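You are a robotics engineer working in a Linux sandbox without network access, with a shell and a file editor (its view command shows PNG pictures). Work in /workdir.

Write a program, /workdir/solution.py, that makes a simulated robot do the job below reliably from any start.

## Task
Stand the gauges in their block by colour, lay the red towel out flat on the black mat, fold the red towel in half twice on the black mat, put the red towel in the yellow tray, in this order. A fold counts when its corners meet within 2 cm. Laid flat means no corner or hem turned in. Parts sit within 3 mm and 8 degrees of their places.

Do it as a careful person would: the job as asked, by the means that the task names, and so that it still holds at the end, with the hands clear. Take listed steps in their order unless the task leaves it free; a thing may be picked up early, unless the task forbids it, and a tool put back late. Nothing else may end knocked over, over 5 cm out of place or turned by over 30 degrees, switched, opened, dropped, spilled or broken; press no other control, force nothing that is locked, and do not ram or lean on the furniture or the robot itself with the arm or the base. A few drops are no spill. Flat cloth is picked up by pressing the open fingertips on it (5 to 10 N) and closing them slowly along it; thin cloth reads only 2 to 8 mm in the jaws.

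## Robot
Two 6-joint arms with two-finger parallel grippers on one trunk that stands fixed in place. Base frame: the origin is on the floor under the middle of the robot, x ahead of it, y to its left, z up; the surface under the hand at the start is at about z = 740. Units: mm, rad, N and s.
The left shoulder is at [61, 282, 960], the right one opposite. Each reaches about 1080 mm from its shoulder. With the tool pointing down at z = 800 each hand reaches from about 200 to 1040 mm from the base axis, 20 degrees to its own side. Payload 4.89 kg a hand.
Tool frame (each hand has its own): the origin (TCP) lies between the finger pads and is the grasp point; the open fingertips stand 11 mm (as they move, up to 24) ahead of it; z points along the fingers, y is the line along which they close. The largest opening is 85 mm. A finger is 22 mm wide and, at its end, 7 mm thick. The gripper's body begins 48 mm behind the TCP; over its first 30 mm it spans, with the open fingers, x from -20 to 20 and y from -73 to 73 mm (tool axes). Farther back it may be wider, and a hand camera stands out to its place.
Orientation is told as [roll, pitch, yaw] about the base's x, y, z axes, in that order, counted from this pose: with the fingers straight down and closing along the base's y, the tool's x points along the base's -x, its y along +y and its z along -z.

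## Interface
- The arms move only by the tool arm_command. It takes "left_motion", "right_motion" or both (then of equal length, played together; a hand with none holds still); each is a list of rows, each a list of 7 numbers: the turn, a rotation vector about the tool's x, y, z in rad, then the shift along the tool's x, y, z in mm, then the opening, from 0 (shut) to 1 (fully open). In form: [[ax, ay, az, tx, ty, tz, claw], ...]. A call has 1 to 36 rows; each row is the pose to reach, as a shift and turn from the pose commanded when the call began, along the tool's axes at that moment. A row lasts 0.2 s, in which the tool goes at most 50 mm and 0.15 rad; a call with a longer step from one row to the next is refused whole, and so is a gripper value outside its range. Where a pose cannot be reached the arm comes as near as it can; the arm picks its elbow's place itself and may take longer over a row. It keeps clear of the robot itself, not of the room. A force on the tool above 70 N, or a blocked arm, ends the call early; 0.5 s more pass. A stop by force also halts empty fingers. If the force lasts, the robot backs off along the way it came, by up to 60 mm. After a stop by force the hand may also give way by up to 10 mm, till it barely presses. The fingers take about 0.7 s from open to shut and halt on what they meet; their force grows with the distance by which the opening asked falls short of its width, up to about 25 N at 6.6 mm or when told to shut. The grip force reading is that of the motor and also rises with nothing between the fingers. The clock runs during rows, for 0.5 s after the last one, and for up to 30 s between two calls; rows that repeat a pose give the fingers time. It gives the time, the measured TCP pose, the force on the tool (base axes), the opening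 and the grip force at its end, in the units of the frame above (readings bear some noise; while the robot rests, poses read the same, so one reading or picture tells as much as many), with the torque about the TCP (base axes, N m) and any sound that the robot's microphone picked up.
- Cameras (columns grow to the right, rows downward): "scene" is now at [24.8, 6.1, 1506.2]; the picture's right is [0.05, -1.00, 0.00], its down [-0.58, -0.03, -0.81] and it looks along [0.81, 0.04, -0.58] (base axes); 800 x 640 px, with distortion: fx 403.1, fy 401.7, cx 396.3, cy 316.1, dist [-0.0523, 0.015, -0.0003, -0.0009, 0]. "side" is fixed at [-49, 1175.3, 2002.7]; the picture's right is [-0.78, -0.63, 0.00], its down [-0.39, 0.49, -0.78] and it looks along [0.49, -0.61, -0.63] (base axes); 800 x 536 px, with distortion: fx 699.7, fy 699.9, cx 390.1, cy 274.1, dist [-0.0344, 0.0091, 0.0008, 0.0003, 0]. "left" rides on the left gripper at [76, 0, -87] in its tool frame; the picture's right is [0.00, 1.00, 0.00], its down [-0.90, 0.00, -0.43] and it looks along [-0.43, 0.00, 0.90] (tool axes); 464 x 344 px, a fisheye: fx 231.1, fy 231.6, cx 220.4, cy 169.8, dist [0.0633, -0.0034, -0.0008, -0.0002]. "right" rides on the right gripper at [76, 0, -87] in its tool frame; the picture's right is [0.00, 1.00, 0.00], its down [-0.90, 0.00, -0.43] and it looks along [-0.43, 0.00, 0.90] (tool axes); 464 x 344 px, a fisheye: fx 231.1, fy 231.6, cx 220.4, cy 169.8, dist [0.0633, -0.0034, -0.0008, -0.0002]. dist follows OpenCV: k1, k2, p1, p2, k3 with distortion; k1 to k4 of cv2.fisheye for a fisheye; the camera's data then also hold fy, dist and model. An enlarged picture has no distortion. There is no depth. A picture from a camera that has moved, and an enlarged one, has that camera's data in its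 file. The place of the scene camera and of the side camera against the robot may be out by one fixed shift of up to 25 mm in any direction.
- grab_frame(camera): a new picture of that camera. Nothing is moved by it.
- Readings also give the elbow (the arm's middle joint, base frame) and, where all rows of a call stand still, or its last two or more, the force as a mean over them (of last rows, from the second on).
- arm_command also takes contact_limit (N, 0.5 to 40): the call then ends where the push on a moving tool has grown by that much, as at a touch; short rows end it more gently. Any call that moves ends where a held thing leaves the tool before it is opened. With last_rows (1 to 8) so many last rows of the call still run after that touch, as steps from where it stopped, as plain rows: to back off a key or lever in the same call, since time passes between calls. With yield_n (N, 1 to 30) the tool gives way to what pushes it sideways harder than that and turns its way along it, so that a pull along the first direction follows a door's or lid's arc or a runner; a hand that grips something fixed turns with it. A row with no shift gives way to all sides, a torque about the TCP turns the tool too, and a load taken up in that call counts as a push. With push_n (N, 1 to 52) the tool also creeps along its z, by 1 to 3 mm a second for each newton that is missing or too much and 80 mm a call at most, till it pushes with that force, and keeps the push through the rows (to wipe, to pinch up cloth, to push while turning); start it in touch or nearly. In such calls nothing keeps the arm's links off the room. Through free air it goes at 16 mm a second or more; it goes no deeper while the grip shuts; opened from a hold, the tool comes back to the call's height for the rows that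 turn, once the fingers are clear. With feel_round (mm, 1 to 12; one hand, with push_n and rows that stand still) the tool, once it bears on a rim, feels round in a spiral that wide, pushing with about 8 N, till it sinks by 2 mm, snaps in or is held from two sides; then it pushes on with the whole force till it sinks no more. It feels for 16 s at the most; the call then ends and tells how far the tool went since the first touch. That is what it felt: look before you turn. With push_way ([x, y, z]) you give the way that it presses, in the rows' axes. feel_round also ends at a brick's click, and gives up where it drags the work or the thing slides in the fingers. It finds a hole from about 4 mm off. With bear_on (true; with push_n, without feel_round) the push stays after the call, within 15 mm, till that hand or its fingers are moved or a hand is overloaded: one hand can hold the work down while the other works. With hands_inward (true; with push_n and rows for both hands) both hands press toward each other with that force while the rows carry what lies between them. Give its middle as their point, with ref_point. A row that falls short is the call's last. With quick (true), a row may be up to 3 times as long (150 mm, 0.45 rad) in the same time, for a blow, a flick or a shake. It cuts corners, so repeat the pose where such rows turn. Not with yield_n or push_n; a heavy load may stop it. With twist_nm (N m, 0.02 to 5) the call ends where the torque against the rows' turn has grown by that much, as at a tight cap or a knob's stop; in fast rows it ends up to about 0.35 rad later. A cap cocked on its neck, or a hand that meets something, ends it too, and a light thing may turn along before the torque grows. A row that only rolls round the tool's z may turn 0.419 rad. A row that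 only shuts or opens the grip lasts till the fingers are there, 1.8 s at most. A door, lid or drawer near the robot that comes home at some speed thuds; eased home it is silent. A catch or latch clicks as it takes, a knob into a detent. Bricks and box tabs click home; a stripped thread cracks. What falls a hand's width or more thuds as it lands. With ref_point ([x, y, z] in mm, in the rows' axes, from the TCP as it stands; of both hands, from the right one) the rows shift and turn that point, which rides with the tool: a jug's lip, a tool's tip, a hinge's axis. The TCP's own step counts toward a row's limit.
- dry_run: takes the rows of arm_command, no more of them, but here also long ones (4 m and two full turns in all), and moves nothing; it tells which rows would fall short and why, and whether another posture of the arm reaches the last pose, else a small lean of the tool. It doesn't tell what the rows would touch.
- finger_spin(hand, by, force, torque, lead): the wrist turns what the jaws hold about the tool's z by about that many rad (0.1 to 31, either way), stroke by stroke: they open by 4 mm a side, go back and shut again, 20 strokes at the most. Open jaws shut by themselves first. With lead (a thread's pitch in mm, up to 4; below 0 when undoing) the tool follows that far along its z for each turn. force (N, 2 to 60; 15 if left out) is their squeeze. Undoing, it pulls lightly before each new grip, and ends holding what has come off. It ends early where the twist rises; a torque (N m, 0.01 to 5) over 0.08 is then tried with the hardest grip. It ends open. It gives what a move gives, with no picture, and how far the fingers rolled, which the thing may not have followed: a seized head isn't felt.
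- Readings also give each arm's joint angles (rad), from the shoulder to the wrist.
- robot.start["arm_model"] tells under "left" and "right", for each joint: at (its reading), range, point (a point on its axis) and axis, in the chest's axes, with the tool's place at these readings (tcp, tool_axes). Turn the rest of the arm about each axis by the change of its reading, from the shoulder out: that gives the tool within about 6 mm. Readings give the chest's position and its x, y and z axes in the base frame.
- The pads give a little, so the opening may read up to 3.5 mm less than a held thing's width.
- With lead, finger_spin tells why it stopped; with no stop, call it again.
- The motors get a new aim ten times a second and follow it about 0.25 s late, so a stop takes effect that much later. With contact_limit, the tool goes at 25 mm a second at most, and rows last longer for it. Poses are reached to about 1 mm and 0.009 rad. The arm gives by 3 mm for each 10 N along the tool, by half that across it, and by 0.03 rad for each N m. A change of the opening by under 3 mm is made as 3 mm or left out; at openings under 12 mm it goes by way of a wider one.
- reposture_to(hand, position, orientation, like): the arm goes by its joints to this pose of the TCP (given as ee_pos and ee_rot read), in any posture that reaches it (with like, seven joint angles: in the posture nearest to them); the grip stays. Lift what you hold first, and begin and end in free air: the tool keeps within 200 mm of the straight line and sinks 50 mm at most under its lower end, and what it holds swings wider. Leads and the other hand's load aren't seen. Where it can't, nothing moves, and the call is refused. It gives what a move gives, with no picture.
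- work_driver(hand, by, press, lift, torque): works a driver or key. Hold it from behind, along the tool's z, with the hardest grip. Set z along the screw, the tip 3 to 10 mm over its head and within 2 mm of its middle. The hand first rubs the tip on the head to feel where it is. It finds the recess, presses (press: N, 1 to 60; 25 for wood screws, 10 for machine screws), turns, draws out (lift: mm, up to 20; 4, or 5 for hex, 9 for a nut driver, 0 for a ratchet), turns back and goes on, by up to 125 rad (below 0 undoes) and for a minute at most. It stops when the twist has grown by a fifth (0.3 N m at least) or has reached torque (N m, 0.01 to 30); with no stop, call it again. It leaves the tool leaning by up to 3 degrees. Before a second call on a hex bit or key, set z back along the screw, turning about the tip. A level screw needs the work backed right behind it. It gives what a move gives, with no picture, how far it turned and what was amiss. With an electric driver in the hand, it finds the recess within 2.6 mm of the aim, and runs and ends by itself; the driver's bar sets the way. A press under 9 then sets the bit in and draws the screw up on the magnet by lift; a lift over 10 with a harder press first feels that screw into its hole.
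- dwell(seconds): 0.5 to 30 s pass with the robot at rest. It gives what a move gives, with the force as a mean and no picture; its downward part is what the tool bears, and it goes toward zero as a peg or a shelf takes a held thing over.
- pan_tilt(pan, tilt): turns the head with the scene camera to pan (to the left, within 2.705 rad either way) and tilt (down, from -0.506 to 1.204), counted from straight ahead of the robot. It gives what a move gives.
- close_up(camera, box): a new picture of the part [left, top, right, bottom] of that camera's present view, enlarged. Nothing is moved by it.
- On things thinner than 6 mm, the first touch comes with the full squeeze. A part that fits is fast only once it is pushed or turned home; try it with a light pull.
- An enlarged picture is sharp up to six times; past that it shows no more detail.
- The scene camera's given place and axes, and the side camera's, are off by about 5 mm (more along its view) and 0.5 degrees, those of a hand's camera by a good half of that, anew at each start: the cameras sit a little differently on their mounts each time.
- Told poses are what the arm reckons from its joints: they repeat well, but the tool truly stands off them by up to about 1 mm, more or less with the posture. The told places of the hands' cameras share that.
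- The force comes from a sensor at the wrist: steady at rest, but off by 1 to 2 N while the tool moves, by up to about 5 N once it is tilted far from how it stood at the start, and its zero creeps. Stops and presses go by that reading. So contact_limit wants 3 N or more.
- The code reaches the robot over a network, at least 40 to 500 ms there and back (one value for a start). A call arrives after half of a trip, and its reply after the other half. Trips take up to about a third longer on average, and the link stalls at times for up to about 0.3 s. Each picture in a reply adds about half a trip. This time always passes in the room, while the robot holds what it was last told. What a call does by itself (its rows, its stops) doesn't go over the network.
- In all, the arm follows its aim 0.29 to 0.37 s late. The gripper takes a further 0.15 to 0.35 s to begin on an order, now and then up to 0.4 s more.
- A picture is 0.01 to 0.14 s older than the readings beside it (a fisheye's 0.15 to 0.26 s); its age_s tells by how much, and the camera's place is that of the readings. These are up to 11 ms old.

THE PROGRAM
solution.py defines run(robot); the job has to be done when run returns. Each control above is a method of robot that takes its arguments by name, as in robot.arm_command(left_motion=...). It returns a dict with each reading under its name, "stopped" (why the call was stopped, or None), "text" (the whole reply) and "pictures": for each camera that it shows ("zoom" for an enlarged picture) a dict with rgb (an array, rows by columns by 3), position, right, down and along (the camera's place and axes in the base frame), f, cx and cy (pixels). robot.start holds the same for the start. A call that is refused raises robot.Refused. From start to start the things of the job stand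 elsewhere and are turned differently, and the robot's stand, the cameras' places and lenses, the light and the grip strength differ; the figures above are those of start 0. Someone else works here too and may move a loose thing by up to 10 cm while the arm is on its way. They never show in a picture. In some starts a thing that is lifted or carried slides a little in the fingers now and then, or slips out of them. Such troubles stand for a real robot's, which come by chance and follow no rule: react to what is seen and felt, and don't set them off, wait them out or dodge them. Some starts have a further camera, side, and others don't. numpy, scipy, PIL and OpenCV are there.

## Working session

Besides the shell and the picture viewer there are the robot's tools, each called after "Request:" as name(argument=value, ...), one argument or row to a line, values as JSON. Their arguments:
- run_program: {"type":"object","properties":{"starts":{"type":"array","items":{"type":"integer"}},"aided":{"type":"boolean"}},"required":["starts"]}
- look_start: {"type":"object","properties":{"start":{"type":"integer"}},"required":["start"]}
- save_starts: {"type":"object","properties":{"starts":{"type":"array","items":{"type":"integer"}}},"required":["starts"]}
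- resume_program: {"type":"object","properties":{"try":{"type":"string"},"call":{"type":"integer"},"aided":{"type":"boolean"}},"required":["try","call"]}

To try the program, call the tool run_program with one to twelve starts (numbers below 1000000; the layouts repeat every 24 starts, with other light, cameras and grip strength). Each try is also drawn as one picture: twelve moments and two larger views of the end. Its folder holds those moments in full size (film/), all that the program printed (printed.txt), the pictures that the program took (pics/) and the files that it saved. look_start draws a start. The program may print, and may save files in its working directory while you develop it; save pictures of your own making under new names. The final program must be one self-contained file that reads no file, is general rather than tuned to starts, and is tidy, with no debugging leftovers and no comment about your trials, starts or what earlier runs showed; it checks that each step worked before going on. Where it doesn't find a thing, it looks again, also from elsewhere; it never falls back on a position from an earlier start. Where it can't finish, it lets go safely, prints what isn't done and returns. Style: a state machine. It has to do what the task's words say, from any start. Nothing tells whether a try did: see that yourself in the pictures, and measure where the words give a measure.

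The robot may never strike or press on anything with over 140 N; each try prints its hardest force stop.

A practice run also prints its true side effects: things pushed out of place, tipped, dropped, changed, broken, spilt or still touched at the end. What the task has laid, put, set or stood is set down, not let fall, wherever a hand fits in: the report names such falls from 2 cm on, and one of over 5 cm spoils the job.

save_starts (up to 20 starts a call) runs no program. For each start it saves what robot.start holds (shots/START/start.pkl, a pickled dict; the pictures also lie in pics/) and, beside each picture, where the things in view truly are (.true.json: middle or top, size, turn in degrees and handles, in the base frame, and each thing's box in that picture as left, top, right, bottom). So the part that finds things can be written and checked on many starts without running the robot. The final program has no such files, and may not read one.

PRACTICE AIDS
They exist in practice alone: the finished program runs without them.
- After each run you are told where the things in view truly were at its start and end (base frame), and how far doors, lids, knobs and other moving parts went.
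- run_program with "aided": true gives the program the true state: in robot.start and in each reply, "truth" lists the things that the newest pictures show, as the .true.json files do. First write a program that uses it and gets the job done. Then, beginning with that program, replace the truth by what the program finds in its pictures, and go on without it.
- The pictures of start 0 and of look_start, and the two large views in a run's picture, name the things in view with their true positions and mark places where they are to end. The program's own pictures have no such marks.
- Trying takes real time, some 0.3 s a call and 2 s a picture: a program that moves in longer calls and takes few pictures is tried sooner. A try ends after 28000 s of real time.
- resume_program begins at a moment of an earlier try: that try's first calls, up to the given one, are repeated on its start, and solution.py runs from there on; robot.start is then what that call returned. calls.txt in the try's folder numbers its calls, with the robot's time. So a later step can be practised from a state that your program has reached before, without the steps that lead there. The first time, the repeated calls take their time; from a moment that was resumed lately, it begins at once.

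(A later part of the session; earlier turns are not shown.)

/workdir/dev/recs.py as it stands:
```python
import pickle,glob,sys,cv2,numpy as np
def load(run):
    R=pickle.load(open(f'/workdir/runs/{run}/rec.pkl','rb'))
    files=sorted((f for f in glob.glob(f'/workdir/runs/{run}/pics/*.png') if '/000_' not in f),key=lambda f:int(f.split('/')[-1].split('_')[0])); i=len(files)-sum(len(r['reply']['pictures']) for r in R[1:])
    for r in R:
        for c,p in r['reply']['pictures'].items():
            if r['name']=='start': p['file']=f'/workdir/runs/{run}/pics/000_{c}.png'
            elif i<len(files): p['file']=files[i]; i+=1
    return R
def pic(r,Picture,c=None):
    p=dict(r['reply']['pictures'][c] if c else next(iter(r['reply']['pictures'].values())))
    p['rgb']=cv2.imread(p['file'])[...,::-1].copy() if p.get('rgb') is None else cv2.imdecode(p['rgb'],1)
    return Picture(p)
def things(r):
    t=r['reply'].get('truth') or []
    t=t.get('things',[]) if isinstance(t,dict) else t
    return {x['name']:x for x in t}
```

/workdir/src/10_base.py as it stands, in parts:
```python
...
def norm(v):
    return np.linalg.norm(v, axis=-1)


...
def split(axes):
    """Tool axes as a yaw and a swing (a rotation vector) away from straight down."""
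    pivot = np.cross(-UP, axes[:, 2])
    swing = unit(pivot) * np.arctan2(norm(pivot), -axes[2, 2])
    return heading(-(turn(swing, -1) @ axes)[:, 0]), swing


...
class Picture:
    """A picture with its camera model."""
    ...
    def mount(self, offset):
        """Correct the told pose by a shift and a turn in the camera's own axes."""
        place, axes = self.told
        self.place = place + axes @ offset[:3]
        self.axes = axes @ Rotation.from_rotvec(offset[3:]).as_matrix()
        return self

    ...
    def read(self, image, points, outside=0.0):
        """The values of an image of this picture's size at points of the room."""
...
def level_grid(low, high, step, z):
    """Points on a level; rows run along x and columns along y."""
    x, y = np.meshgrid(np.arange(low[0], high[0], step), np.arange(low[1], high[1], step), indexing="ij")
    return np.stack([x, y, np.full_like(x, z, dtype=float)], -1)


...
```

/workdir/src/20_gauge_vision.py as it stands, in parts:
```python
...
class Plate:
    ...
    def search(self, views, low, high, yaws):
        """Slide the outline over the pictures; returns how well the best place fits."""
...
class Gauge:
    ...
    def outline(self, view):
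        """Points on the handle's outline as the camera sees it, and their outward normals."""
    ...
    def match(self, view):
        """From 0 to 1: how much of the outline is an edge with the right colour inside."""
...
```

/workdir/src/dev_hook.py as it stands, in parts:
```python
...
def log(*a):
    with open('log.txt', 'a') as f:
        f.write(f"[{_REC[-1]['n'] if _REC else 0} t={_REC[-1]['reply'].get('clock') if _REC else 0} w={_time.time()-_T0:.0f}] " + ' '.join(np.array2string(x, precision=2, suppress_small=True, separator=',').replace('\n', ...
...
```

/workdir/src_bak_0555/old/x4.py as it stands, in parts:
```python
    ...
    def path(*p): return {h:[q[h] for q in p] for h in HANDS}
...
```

```bash
cd /workdir && cat > dev/f8.py <<'EOF'
"""which own corners were pinched before the first fold; final roles"""
import sys,re,glob,numpy as np
for run in sys.argv[1:]:
  for f in sorted(glob.glob(f'/workdir/runs/{run}*/log.txt')):
    name=f.split('/')[-2]; s=''; st=''; flat=None
    for l in open(f):
        m=re.search(r'STATE (\w+)',l)
        if m and m[1]!='judge_towel': st=m[1]
        if 'STATE fold_once' in l: break
        m=re.match(r'\[(\d+) [^\]]*\] (outline|pinched|stretched)\b.*\| (\[\[.*\]\])',l)
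        if not m: continue
        c=np.array(eval(m[3]),float)
        if m[2]=='pinched':
            for h,t,w in re.findall(r"\('(\w+)', array\((\[.*?\])\), ([\d.]+)\)",l):
                d=np.linalg.norm((c-eval(t))[:,:2],axis=1); k=d.argmin(); s+=' %s%s'%(h[0].upper(),k if d[k]<45 else '-')+('x' if float(w)<0.5 else '')
        if m[2]=='outline':
            flat=c
            if st=='lay_towel': s+=' lay(%s)'%'/'.join('%d'%z for z in c[:,2]-743)
    if flat is None: continue
    o=np.argsort(-flat[:,1]); L=sorted(o[:2],key=lambda i:flat[i,0]); Rr=sorted(o[2:],key=lambda i:flat[i,0])
    print(name[-2:],s,'| T=%d'%Rr[1],'/'.join('%d'%z for z in flat[:,2]-743))
EOF
python3 dev/f8.py 046_ 045_ 043_
```

```text
79  R- R2 R0 L- L1 lay(0/0/0/14) | T=3 0/4/0/13
81  R- R1 R3 L- L0 lay(11/6/0/4) L1 R0 lay(8/-2/0/8) | T=3 0/4/0/7
83  R- R1 L- L0 lay(0/0/0/0) | T=2 0/0/0/0
84  R3 R1 L- L2 lay(4/12/6/0) L3 R2 lay(5/0/1/0) R2 L- L1 lay(0/0/6/18) | T=3 0/0/0/13
85  R3 R1 L- L0 lay(0/0/0/0) L3 R2 lay(0/0/0/0) | T=2 0/0/0/0
86  R3 R0 L- L1 lay(4/0/0/14) | T=3 5/0/0/14
87  R3 L- L2 lay(8/1/3/0) | T=0 6/1/0/0
88  R3 R1 L- L2 lay(0/3/1/0) L3 R2 lay(0/0/0/0) | T=1 0/0/0/0
89  R3 R1 R3 L- L2 lay(0/6/1/0) | T=0 0/4/0/0
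90  R3 R1 L0 L2 lay(0/0/0/17) | T=0 0/1/0/18
91  R3 R1 L- L2 lay(0/0/0/16) R1 R3 L- L2 lay(10/0/0/15) L1 R2 lay(7/0/-2/0) R2 L0 L3 lay(0/6/10/13) | T=1 0/4/7/11
92  R3 L- L2 lay(4/0/0/0) | T=0 7/0/0/0
72  R3 R1 R3 L- L0 lay(0/0/13/5) L1 R0 lay(0/0/9/0) | T=3 0/0/10/0
73  R2 R0 R2 L1 L3 lay(0/10/9/3) | T=1 0/10/5/12
74  R- R1 R3 L- L0 lay(3/0/9/0) | T=2 1/0/8/0
75  R3 R1 R3 L- L2 lay(4/7/3/2) L1 R0 lay(2/2/0/6) | T=0 1/9/0/0
76  R3 R1 R3 L- L2 lay(0/0/0/0) | T=0 0/0/0/6
77  R3 R1 R3 L- L2 lay(0/0/0/7) R0 R2 L- L1 lay(0/0/0/0) R2 L- L1 lay(0/13/0/0) | T=3 0/11/3/0
78  R- R0 R2 L3 L3 lay(0/0/0/20) R0 L- L3 lay(2/0/5/-2) L3 R0 lay(2/0/1/0) L3 R0 lay(0/0/0/0) L2 R1 lay(0/0/0/5) | T=1 0/0/2/6
79  R- R1x R- R1 L- L0 lay(0/0/7/0) | T=2 0/0/6/0
80  R3 L- L2 lay(4/1/0/0) | T=0 2/1/0/0
81  R2 R3 R2 R- R3 L- L2 lay(4/0/0/0) | T=0 1/0/0/0
82  R3 L- L2 lay(6/19/5/0) | T=0 5/12/0/0
93  R- R2 L0 L1 lay(0/4/0/0) | T=3 0/0/0/0
60  R3 L- L2 lay(6/2/0/0) | T=0 3/2/0/0
61  R3 R1 R3 L2 L0 lay(6/7/0/3) | T=2 4/1/0/1
62  R- R1 R3 L- L0 lay(2/0/8/22) L3 R2 lay(0/0/1/-2) L3 R2 lay(1/0/0/0) L0 R1 lay(0/0/0/0) | T=1 0/0/0/0
63  R3 R1 L- L2 lay(0/3/4/1) L3 R0 lay(1/0/3/0) | T=0 0/0/1/2
64  R3 R1 R3 L- L2 lay(1/0/0/-1) | T=0 1/0/0/9
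65  R3 L- L2 lay(4/1/0/0) | T=0 3/1/0/0
66  R3 R1 L- L0 lay(1/0/0/0) R1 L- L0 lay(0/0/7/0) R0 L- R3 R1 R0 R3 R0 R0 R2 R0 R1 R1 R1 R- R1 R3 R3 R1 R0 R3 R3 R1 | T=1 -10/11/2/3
67  R3 R1 L- L0 lay(2/0/0/0) | T=2 2/0/0/0
68  R3 L- L2 lay(4/0/0/0) | T=0 6/0/0/0
70  R- R1 R3 R1 L- L0 lay(8/0/4/0) | T=2 0/0/5/0
71  R-x R- R1 L- L0 lay(0/0/10/0) R0 L- L1 lay(21/0/0/16) | T=3 1/5/0/18
```

```bash
cd /workdir && cat > dev/pc.py <<'EOF'
"""close crops of corner T at the last flat look"""
import sys,glob,re,numpy as np,cv2; sys.path[:0]=['/workdir','/workdir/dev']
import recs, solution as S
tiles=[]; px=170; half=40
for run in sys.argv[1:]:
  for f in sorted(glob.glob(f'/workdir/runs/{run}*/log.txt')):
    name=f.split('/')[-2]; R=None; c=None
    for l in open(f):
        m=re.match(r'\[(\d+) [^\]]*\] outline.*\| (\[\[.*\]\])',l)
        if m: c=np.array(eval(m[2]),float); n=int(m[1])
        if 'STATE fold_once' not in l: continue
        R=R or recs.load(name)
        z=dict(R[n]['reply']['pictures']['zoom']); z['rgb']=cv2.imread(z['file'])[:,:,::-1]; v=S.Picture(z)
        seat=[x for x in open(f) if '] block ' in x]
        if seat: v.mount(np.array(eval(seat[0].split('seat')[1].rsplit(']',1)[0]+']'))/[1,1,1,57,57,57])
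        k=np.argmax(c[:,0]-c[:,1]); p=c[k]+[-10,10,0]; st=2*half/px
        g=S.level_grid(p[:2]-half,p[:2]+half-1e-3,st,743); im=np.clip(v.read(v.rgb,g)[::-1,::-1,::-1]*1.4,0,255).astype(np.uint8).copy()
        cv2.putText(im,f"{name[-2:]} own{k} z{c[k,2]-743:.0f}",(2,160),0,0.5,(0,255,255),1); tiles.append(im[:px,:px]); break
tiles+=[np.zeros_like(tiles[0])]*(-len(tiles)%9)
cv2.imwrite('/workdir/dev/v.png',np.vstack([np.hstack(tiles[i:i+9]) for i in range(0,len(tiles),9)]))
EOF
python3 dev/pc.py 046_ 045_ 043_
```

```text
(no output)
```

View /workdir/dev/v.png

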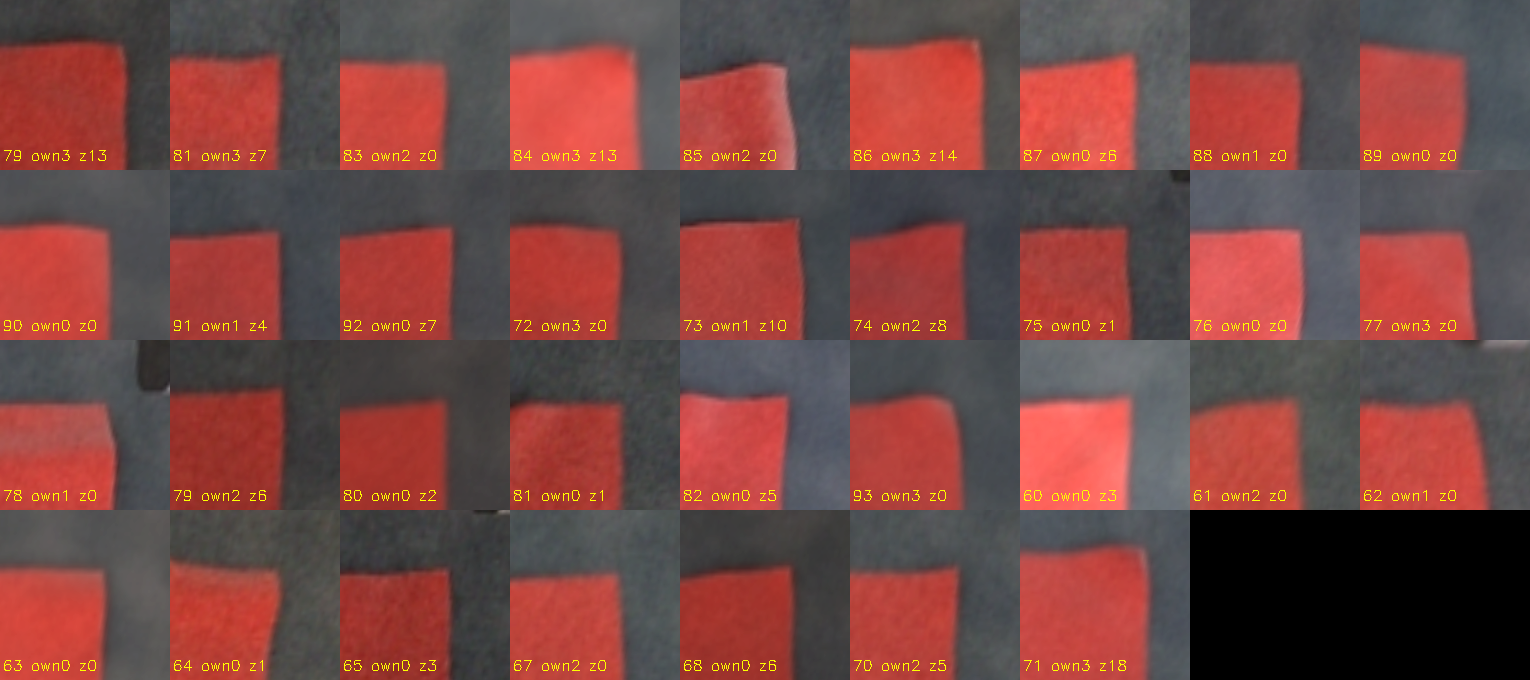

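```bash
cd /workdir; wc -l src/*.py; cat src/10_base.py
```

```text
   423 src/10_base.py
   286 src/20_gauge_vision.py
   408 src/30_gauge_work.py
   188 src/40_towel_vision.py
   186 src/50_towel_work.py
   438 src/55_towel_work.py
   179 src/60_job.py
    48 src/dev_hook.py
    10 src/main.py
    16 src/y1.py
    25 src/z1.py
    10 src/z2.py
    18 src/z3.py
    46 src/z4.py
    10 src/z5.py
     9 src/z6.py
    35 src/zlib.py
  2335 total
import copy
import itertools

import numpy as np
import cv2
from scipy import ndimage, optimize
from scipy.spatial.transform import Rotation

TABLE = 740.0
HANDS = ("left", "right")
SIDE = {"left": 1.0, "right": -1.0}
UP = np.array([0.0, 0.0, 1.0])
TOOL_DOWN = np.diag([-1.0, 1.0, -1.0])
FULL_OPEN = 85.0
CAMERA = np.array([76.0, 0.0, -87.0])
CAMERA_AXES = np.array([[0.0, -0.902, -0.4317], [1.0, 0.0, 0.0], [0.0, -0.4317, 0.902]])
HOLD = (None, None, None)

# Hue, its spread, and the saturations between which a pixel begins to count.
HUES = {"red": (1, 8, 0.2, 0.55), "orange": (23, 4.5, 0.35, 0.68), "yellow": (48, 6, 0.25, 0.6),
        "green": (135, 20, 0.15, 0.45), "blue": (222, 14, 0.25, 0.52), "wood": (32.5, 5, 0.25, 0.42),
        "stand": (215, 35, 0.03, 0.08), "towel": (1, 12, 0.08, 0.42)}


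class Failed(Exception):
    """A step that could not be brought to its end."""


class Retry(Exception):
    """Something was not as expected: look again and choose anew."""


# ---------------------------------------------------------------- geometry

def vec(*parts):
    return np.hstack(parts).astype(float)


def unit(v):
    v = np.asarray(v, float)
    return v / (np.linalg.norm(v, axis=-1, keepdims=True) + 1e-12)


def norm(v):
    return np.linalg.norm(v, axis=-1)


def wrap(angle, period=2 * np.pi):
    return (angle + period / 2) % period - period / 2


def heading(v):
    return float(np.arctan2(v[1], v[0]))


def way(angle):
    return np.array([np.cos(angle), np.sin(angle), 0.0])


def turn(axis, angle):
    return Rotation.from_rotvec(np.asarray(axis, float) * angle).as_matrix()


def turn_between(a, b):
    return Rotation.from_matrix(a.T @ b).as_rotvec()


def tool(yaw=0.0, lean=0.0):
    """Tool axes: turned by yaw, the fingers leaning by lean towards the heading yaw."""
    return turn(UP, yaw) @ turn([0, 1, 0], -lean) @ TOOL_DOWN


def split(axes):
    """Tool axes as a yaw and a swing (a rotation vector) away from straight down."""
    pivot = np.cross(-UP, axes[:, 2])
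    swing = unit(pivot) * np.arctan2(norm(pivot), -axes[2, 2])
    return heading(-(turn(swing, -1) @ axes)[:, 0]), swing


def tip_ahead(width):
    """How far the fingertips stand ahead of the TCP at this opening."""
    sine = -0.096 + width / 114.3
    return 11.0 + 57.15 * (np.sqrt(1 - sine ** 2) - 0.766)


def arm_posture(hand, place, axes):
    """How far the arm's joints wind the tool round, the reach to spare (mm), and the wrist joints' places."""
    base = vec(60, 420 * SIDE[hand], 960)
    wrist = place - 242 * axes[:, 2]
    out = (wrist - base)[:2]
    bearing = heading(out) + np.arcsin(np.clip(134 * SIDE[hand] / norm(out), -1, 1))
    across = way(bearing + np.pi / 2)
    link = unit(np.cross(axes[:, 2], across))
    joint = wrist - 100 * link
    stretch = np.hypot((joint - base) @ way(bearing), joint[2] - base[2])
    roll = np.arctan2(link @ axes[:, 1], -link @ axes[:, 0])
    spare = min(816 - stretch, stretch - 200, (3.03 - abs(roll)) * 300, (0.92 - abs(axes[:, 2] @ across)) * 500)
    return bearing - roll, spare, np.array([wrist, joint, joint + across * SIDE[hand] * 127])


def spare_reach(hand, place, axes):
    return arm_posture(hand, place, axes)[1]


def within_reach(hand, place, axes):
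    """The place, drawn towards the shoulder as far as the arm's length demands."""
    inwards = unit(vec((60, 420 * SIDE[hand]) - place[:2], 0))
    for _ in range(40):
        if spare_reach(hand, place, axes) > 3 or spare_reach(hand, place + inwards, axes) <= spare_reach(hand, place, axes):
            break
        place = place + inwards * 4
    return place


def hand_points(width):
    """Points on the skin of the gripper and its camera, in the tool frame."""
    tip, inner, points = tip_ahead(width), width / 2, []
    for back in (0, 5, 10, 15, 20, 26, 32, 38, 46, 54, 62):
        outer = np.interp(back, (0, 18, 38, 66), (inner + 7.5, inner + 9, inner + 16, 70))
        half = np.interp(back, (20, 38, 54), (11, 14, 20))
        for y in np.linspace(inner, outer, 2 + int((outer - inner) / 14)):
            points += [(x, y * s, tip - back) for x in np.linspace(-half, half, 5) for s in (1, -1)]
    points += [(x, y, z) for x in (-20, 0, 20) for y in np.linspace(-73, 73, 13) for z in (-48, -63, -78)]
    points += [way(a) * 43 + UP * z for a in np.arange(16) * np.pi / 8 for z in range(-80, -200, -20)]
    points += [CAMERA + (x, y, z) for x in (-36, -18, 0, 20) for y in (-20, 0, 20) for z in (-24, -8, 10)]
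    return np.array(points, float)


# ---------------------------------------------------------------- cameras

class Picture:
    """A picture with its camera model."""

    def __init__(self, data):
        self.rgb = np.ascontiguousarray(data["rgb"])
        self.place = np.array(data["position"], float)
        axes = np.array([data["right"], data["down"], data["along"]], float).T
        u, _, vt = np.linalg.svd(axes)
        self.axes = u @ vt
        self.focal = np.array([data["f"], data.get("fy", data["f"])], float)
        self.centre = np.array([data["cx"], data["cy"]], float)
        self.model = data.get("model") if data.get("dist") is not None else None
        self.dist = np.array(data["dist"], float) if self.model else None
        self.size = np.array(self.rgb.shape[1::-1])
        self.told = (self.place, self.axes)
        self.white = np.full(3, 140.0)
        self.fingers = np.zeros(self.rgb.shape[:2], np.float32)
        self.maps = {}

    def mount(self, offset):
        """Correct the told pose by a shift and a turn in the camera's own axes."""
        place, axes = self.told
        self.place = place + axes @ offset[:3]
        self.axes = axes @ Rotation.from_rotvec(offset[3:]).as_matrix()
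        return self

    def mark_fingers(self, place, axes, width):
        """Note which pixels of a hand camera's picture show that hand's own fingers."""
        points = hand_points(width)
        for side in (1, -1):
            finger = points[(points[:, 1] * side > 0) & (points[:, 2] > -47)] * [1.1, 1.02, 1] + UP
            for part in (finger[finger[:, 2] > -12], finger[finger[:, 2] < 0]):
                part = part @ axes.T + place
                part = part[unit(part - self.place) @ self.axes[:, 2] > 0.1]
                if len(part):
                    cv2.fillConvexPoly(self.fingers, cv2.convexHull(self.pixel(part).astype(np.int32)), 1.0)

    def pixel(self, points):
        x, y, z = np.moveaxis((np.asarray(points, float) - self.place) @ self.axes, -1, 0)
        if self.model == "fisheye":
            r = np.hypot(x, y) + 1e-9
            t = np.arctan2(r, z)
            scale = t * np.polyval(vec(self.dist[::-1], 1), t * t) / r
            u, v = x * scale, y * scale
        else:
            z = np.maximum(z, 1e-3)
            u, v = x / z, y / z
            if self.model:
                k1, k2, p1, p2, k3 = self.dist
                r2 = u * u + v * v
                s = 1 + r2 * (k1 + r2 * (k2 + r2 * k3))
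                u, v = (u * s + 2 * p1 * u * v + p2 * (r2 + 2 * u * u),
                        v * s + p1 * (r2 + 2 * v * v) + 2 * p2 * u * v)
        return np.stack([u, v], -1) * self.focal + self.centre

    def ray(self, pixels):
        pixels = np.asarray(pixels, float)
        flat = (pixels.reshape(-1, 2) - self.centre) / self.focal
        if self.model == "fisheye":
            bent = norm(flat) + 1e-9
            t = bent.copy()
            for _ in range(12):
                t = bent / np.polyval(vec(self.dist[::-1], 1), t * t)
            rays = np.c_[flat * (np.sin(t) / bent)[:, None], np.cos(t)]
        else:
            if self.model:
                flat = cv2.undistortPoints(flat[:, None], np.eye(3), self.dist)[:, 0]
            rays = unit(np.c_[flat, np.ones(len(flat))])
        return (rays @ self.axes.T).reshape(pixels.shape[:-1] + (3,))

    def on_level(self, pixels, z):
        rays = self.ray(pixels)
        return self.place + rays * ((z - self.place[2]) / np.minimum(rays[..., 2:], -1e-3))

    def shows(self, points, margin=0):
        at = self.pixel(points)
        return np.all((at >= margin) & (at <= self.size - 1 - margin), axis=-1)

    def read(self, image, points, outside=0.0):
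        """The values of an image of this picture's size at points of the room."""
        at = self.pixel(points).astype(np.float32)
        flat = at.reshape(-1, 2)
        padded = np.pad(flat, ((0, -len(flat) % 256), (0, 0))).reshape(-1, 256, 2)
        values = cv2.remap(image, padded, None, cv2.INTER_LINEAR,
                           borderMode=cv2.BORDER_CONSTANT, borderValue=[outside] * 4)
        return values.reshape((-1,) + image.shape[2:])[:len(flat)].reshape(at.shape[:-1] + image.shape[2:])

    def likeness(self, name):
        """For each pixel, from 0 to 1, how well it fits a named colour."""
        if "hsv" not in self.maps:
            balanced = cv2.GaussianBlur((self.rgb / self.white).astype(np.float32), (0, 0), 0.8)
            self.maps["hsv"] = cv2.split(cv2.cvtColor(balanced, cv2.COLOR_RGB2HSV))
        if name not in self.maps:
            hue, saturation, value = self.maps["hsv"]
            if name == "black":
                fit = ramp(np.log(value + 0.02), np.log(0.8), np.log(0.28)) * ramp(saturation, 0.5, 0.3)
                fit = fit * (1 - self.fingers)
            elif name == "mat":
                fit = ramp(value, 0.75, 0.6) * ramp(saturation, 0.4, 0.25)
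            else:
                middle, spread, pale, full = HUES[name]
                fit = (ramp(abs(wrap(hue - middle, 360)), 1.7 * spread, spread)
                       * ramp(saturation, pale, full) * ramp(value, 0.1, 0.2))
                if name == "stand":
                    fit = fit * ramp(value, 0.65, 0.8) * ramp(saturation, 0.35, 0.25)
            self.maps[name] = fit.astype(np.float32)
        return self.maps[name]


def ramp(x, zero, one):
    return np.clip((x - zero) / (one - zero), 0, 1)


def level_grid(low, high, step, z):
    """Points on a level; rows run along x and columns along y."""
    x, y = np.meshgrid(np.arange(low[0], high[0], step), np.arange(low[1], high[1], step), indexing="ij")
    return np.stack([x, y, np.full_like(x, z, dtype=float)], -1)


def find_edges(view, image, points, normals, reach):
    """How far along each normal the image falls off most steeply, and by how much."""
    steps = np.linspace(-reach, reach, 33)
    profiles = view.read(image, points[:, None] + normals[:, None] * steps[:, None], np.nan)
    fall = np.nan_to_num(-ndimage.gaussian_filter1d(profiles, 1.3, axis=1, order=1, mode="nearest"))
    best = np.clip((fall * (1 - 0.6 * (steps / reach) ** 2)).argmax(1), 1, 31)
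    before, peak, after = (fall[np.arange(len(best)), best + k] for k in (-1, 0, 1))
    between = np.clip(0.5 * (after - before) / np.maximum(2 * peak - before - after, 1e-6), -1, 1)
    strength = np.clip(peak * max(3.3, 16.0 / reach), 0, 1)
    return steps[best] + between * reach / 16, strength


def solve_robustly(slopes, misses, weights, scale, damping):
    """Least squares in which misses far beyond scale count for little."""
    change, trust = np.zeros(slopes.shape[1]), weights
    for _ in range(5):
        change = np.linalg.solve(slopes.T @ (slopes * trust[:, None]) + np.diag(damping),
                                 slopes.T @ (trust * misses))
        trust = weights / (1 + ((misses - slopes @ change) / scale) ** 2) ** 2
    return change, trust


# ---------------------------------------------------------------- the robot

class Rig:
    """The robot, moved by poses in the base frame."""

    def __init__(self, robot):
        self.robot = robot
        self.now = dict(robot.start)
        self.views = {name: Picture(data) for name, data in robot.start["pictures"].items()}
        self.seat = {name: np.zeros(6) for name in self.views}
        self.white = {name: np.full(3, 140.0) for name in self.views}
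        self.aim = {h: self.measured(h) for h in HANDS}
        self.opening = {h: min(FULL_OPEN, self.width(h)) for h in HANDS}

    def call(self, control, **arguments):
        reply = getattr(self.robot, control)(**arguments)
        self.now.update({k: v for k, v in reply.items() if k != "pictures"})
        return reply

    def measured(self, hand):
        axes = Rotation.from_euler("xyz", self.now[hand + "_ee_rot"]).as_matrix() @ TOOL_DOWN
        return np.array(self.now[hand + "_ee_pos"], float), axes

    def width(self, hand):
        return float(self.now[hand + "_grip_width"])

    def force(self, hand):
        return np.array(self.now[hand + "_wrist_force"], float)

    def joints(self, hand):
        return np.array(self.now[hand + "_joint angles"], float)

    def rows(self, paths, step, settle=0):
        """Cut paths of (place, axes, opening) into poses a row apart, in step for both hands."""
        last = {h: (*self.aim[h], self.opening[h]) for h in paths}
        poses = {h: [] for h in paths}
        for i in range(max(len(path) for path in paths.values())):
            goal, turns, count = {}, {}, 1
            for h, path in paths.items():
                given = path[min(i, len(path) - 1)]
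                place, axes, opening = (old if new is None else new for old, new in zip(last[h], given))
                goal[h] = (place if given[0] is None else within_reach(h, place, axes), axes, opening)
                turns[h] = []
                for place, axes, _ in (last[h], goal[h]):
                    yaw, swing = split(axes)
                    winding = arm_posture(h, place, axes)[0]
                    turns[h].append(vec(winding + wrap(yaw - winding), swing))
                change = turns[h][1] - turns[h][0]
                count = max(count, norm(goal[h][0] - last[h][0]) / step,
                            (abs(change[0]) + norm(change[1:])) / 0.145)
            count = int(np.ceil(count - 1e-6))
            for h in paths:
                (p0, _, w0), (p1, _, w1), (t0, t1) = last[h], goal[h], turns[h]
                for share in np.arange(1, count + 1) / count:
                    t = t0 + (t1 - t0) * share
                    poses[h].append((p0 + (p1 - p0) * share, turn(t[1:], 1) @ tool(t[0]),
                                     w0 + (w1 - w0) * share))
            last = goal
        return {h: p + p[-1:] * settle for h, p in poses.items()}

    def play(self, poses, **options):
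        """Send poses as rows; stop at the first call that ends early."""
        total = len(next(iter(poses.values())))
        for first in range(0, total, 36):
            motions = {}
            for h, track in poses.items():
                place, axes = self.aim[h]
                motions[h + "_motion"] = [
                    vec(turn_between(axes, a), axes.T @ (p - place),
                        np.clip(w / FULL_OPEN, 0, 1)).tolist()
                    for p, a, w in track[first:first + 36]]
            reply = self.call("arm_command", **motions, **options)
            for h, track in poses.items():
                place, axes, self.opening[h] = track[first:first + 36][-1]
                got, got_axes = self.measured(h)
                strayed = norm(got - place) > 2.5 or norm(turn_between(axes, got_axes)) > 0.02
                self.aim[h] = (got, got_axes) if strayed or reply["stopped"] else (place, axes)
            if reply["stopped"]:
                break
        return reply

    def move(self, paths, step=48.0, settle=0, **options):
        return self.play(self.rows(paths, step, settle), **options)

    def go(self, hand, place=None, axes=None, opening=None, **options):
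        return self.move({hand: [(place, axes, opening)]}, **options)

    def trim(self, hand, place, axes):
        """Come to a pose as exactly as the readings tell."""
        self.go(hand, place, axes, step=15, settle=2)
        if norm(self.measured(hand)[0] - place) > 0.4:
            self.aim[hand] = self.measured(hand)
            self.go(hand, place, axes, step=15, settle=2)

    def travel(self, hand, place, axes, opening=None, height=890.0, settle=1):
        """Go to a pose by way of a safe height."""
        here = self.aim[hand][0]
        path = []
        if here[2] < height - 1:
            path += [(vec(here[:2], height), None, None)] * 2
        path.append((vec(place[:2], max(place[2], height)), axes, opening))
        if place[2] < height - 1:
            path += [HOLD, HOLD, (place, axes, opening)]
        return self.move({hand: path}, settle=settle)

    def squeeze(self, hand, opening, rows=5):
        return self.move({hand: [(None, None, opening)]}, settle=rows)

    def develop(self, camera, data):
        view = Picture(data).mount(self.seat[camera])
        view.white = self.white[camera]
        if camera in HANDS:
            view.mark_fingers(*self.measured(camera), self.width(camera))
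        return view

    def look(self, camera):
        self.views[camera] = self.develop(camera, self.call("grab_frame", camera=camera)["pictures"][camera])
        return self.views[camera]

    def zoom(self, camera, points, margin=4):
        """An enlarged picture of these points of the room."""
        lens = self.views[camera]
        if camera in HANDS:
            place, axes = self.measured(camera)
            lens.told = (place + axes @ CAMERA, axes @ CAMERA_AXES)
            lens.mount(self.seat[camera])
        at = lens.pixel(points)
        low = np.clip(at.min(0) - margin, 0, lens.size - 41)
        high = np.clip(at.max(0) + margin, low + 40, lens.size - 1)
        box = [int(b) for b in vec(low, high)]
        return self.develop(camera, self.call("close_up", camera=camera, box=box)["pictures"]["zoom"])

    def balance(self, camera, view, low, high):
        """Take the bare table top in this picture as grey."""
        grid = level_grid(low, high, 6, TABLE).reshape(-1, 3)
        colours = view.read(view.rgb, grid[view.shows(grid)]).astype(float)
        colours = colours[colours.min(1) > 0.72 * colours.max(1)]
        if len(colours) > 50:
            bright = colours.sum(1)
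            self.white[camera] = np.median(colours[bright > 0.75 * np.percentile(bright, 85)], axis=0)
        view.white, view.maps = self.white[camera], {}


def viewpoint(target, distance, yaw=0.0, slant=0.0):
    """The tool pose from which its camera sees the target, clear of the fingers, at this slant."""
    axes = tool(yaw, slant - 0.2)
    sight = turn(UP, yaw) @ vec(np.sin(slant), 0, -np.cos(slant))
    return target - sight * distance - axes @ CAMERA, axes


def box_around(centre, half):
    return np.array([centre + np.array([x, y, z]) * half for x in (-1, 1) for y in (-1, 1) for z in (-1, 1)])
```

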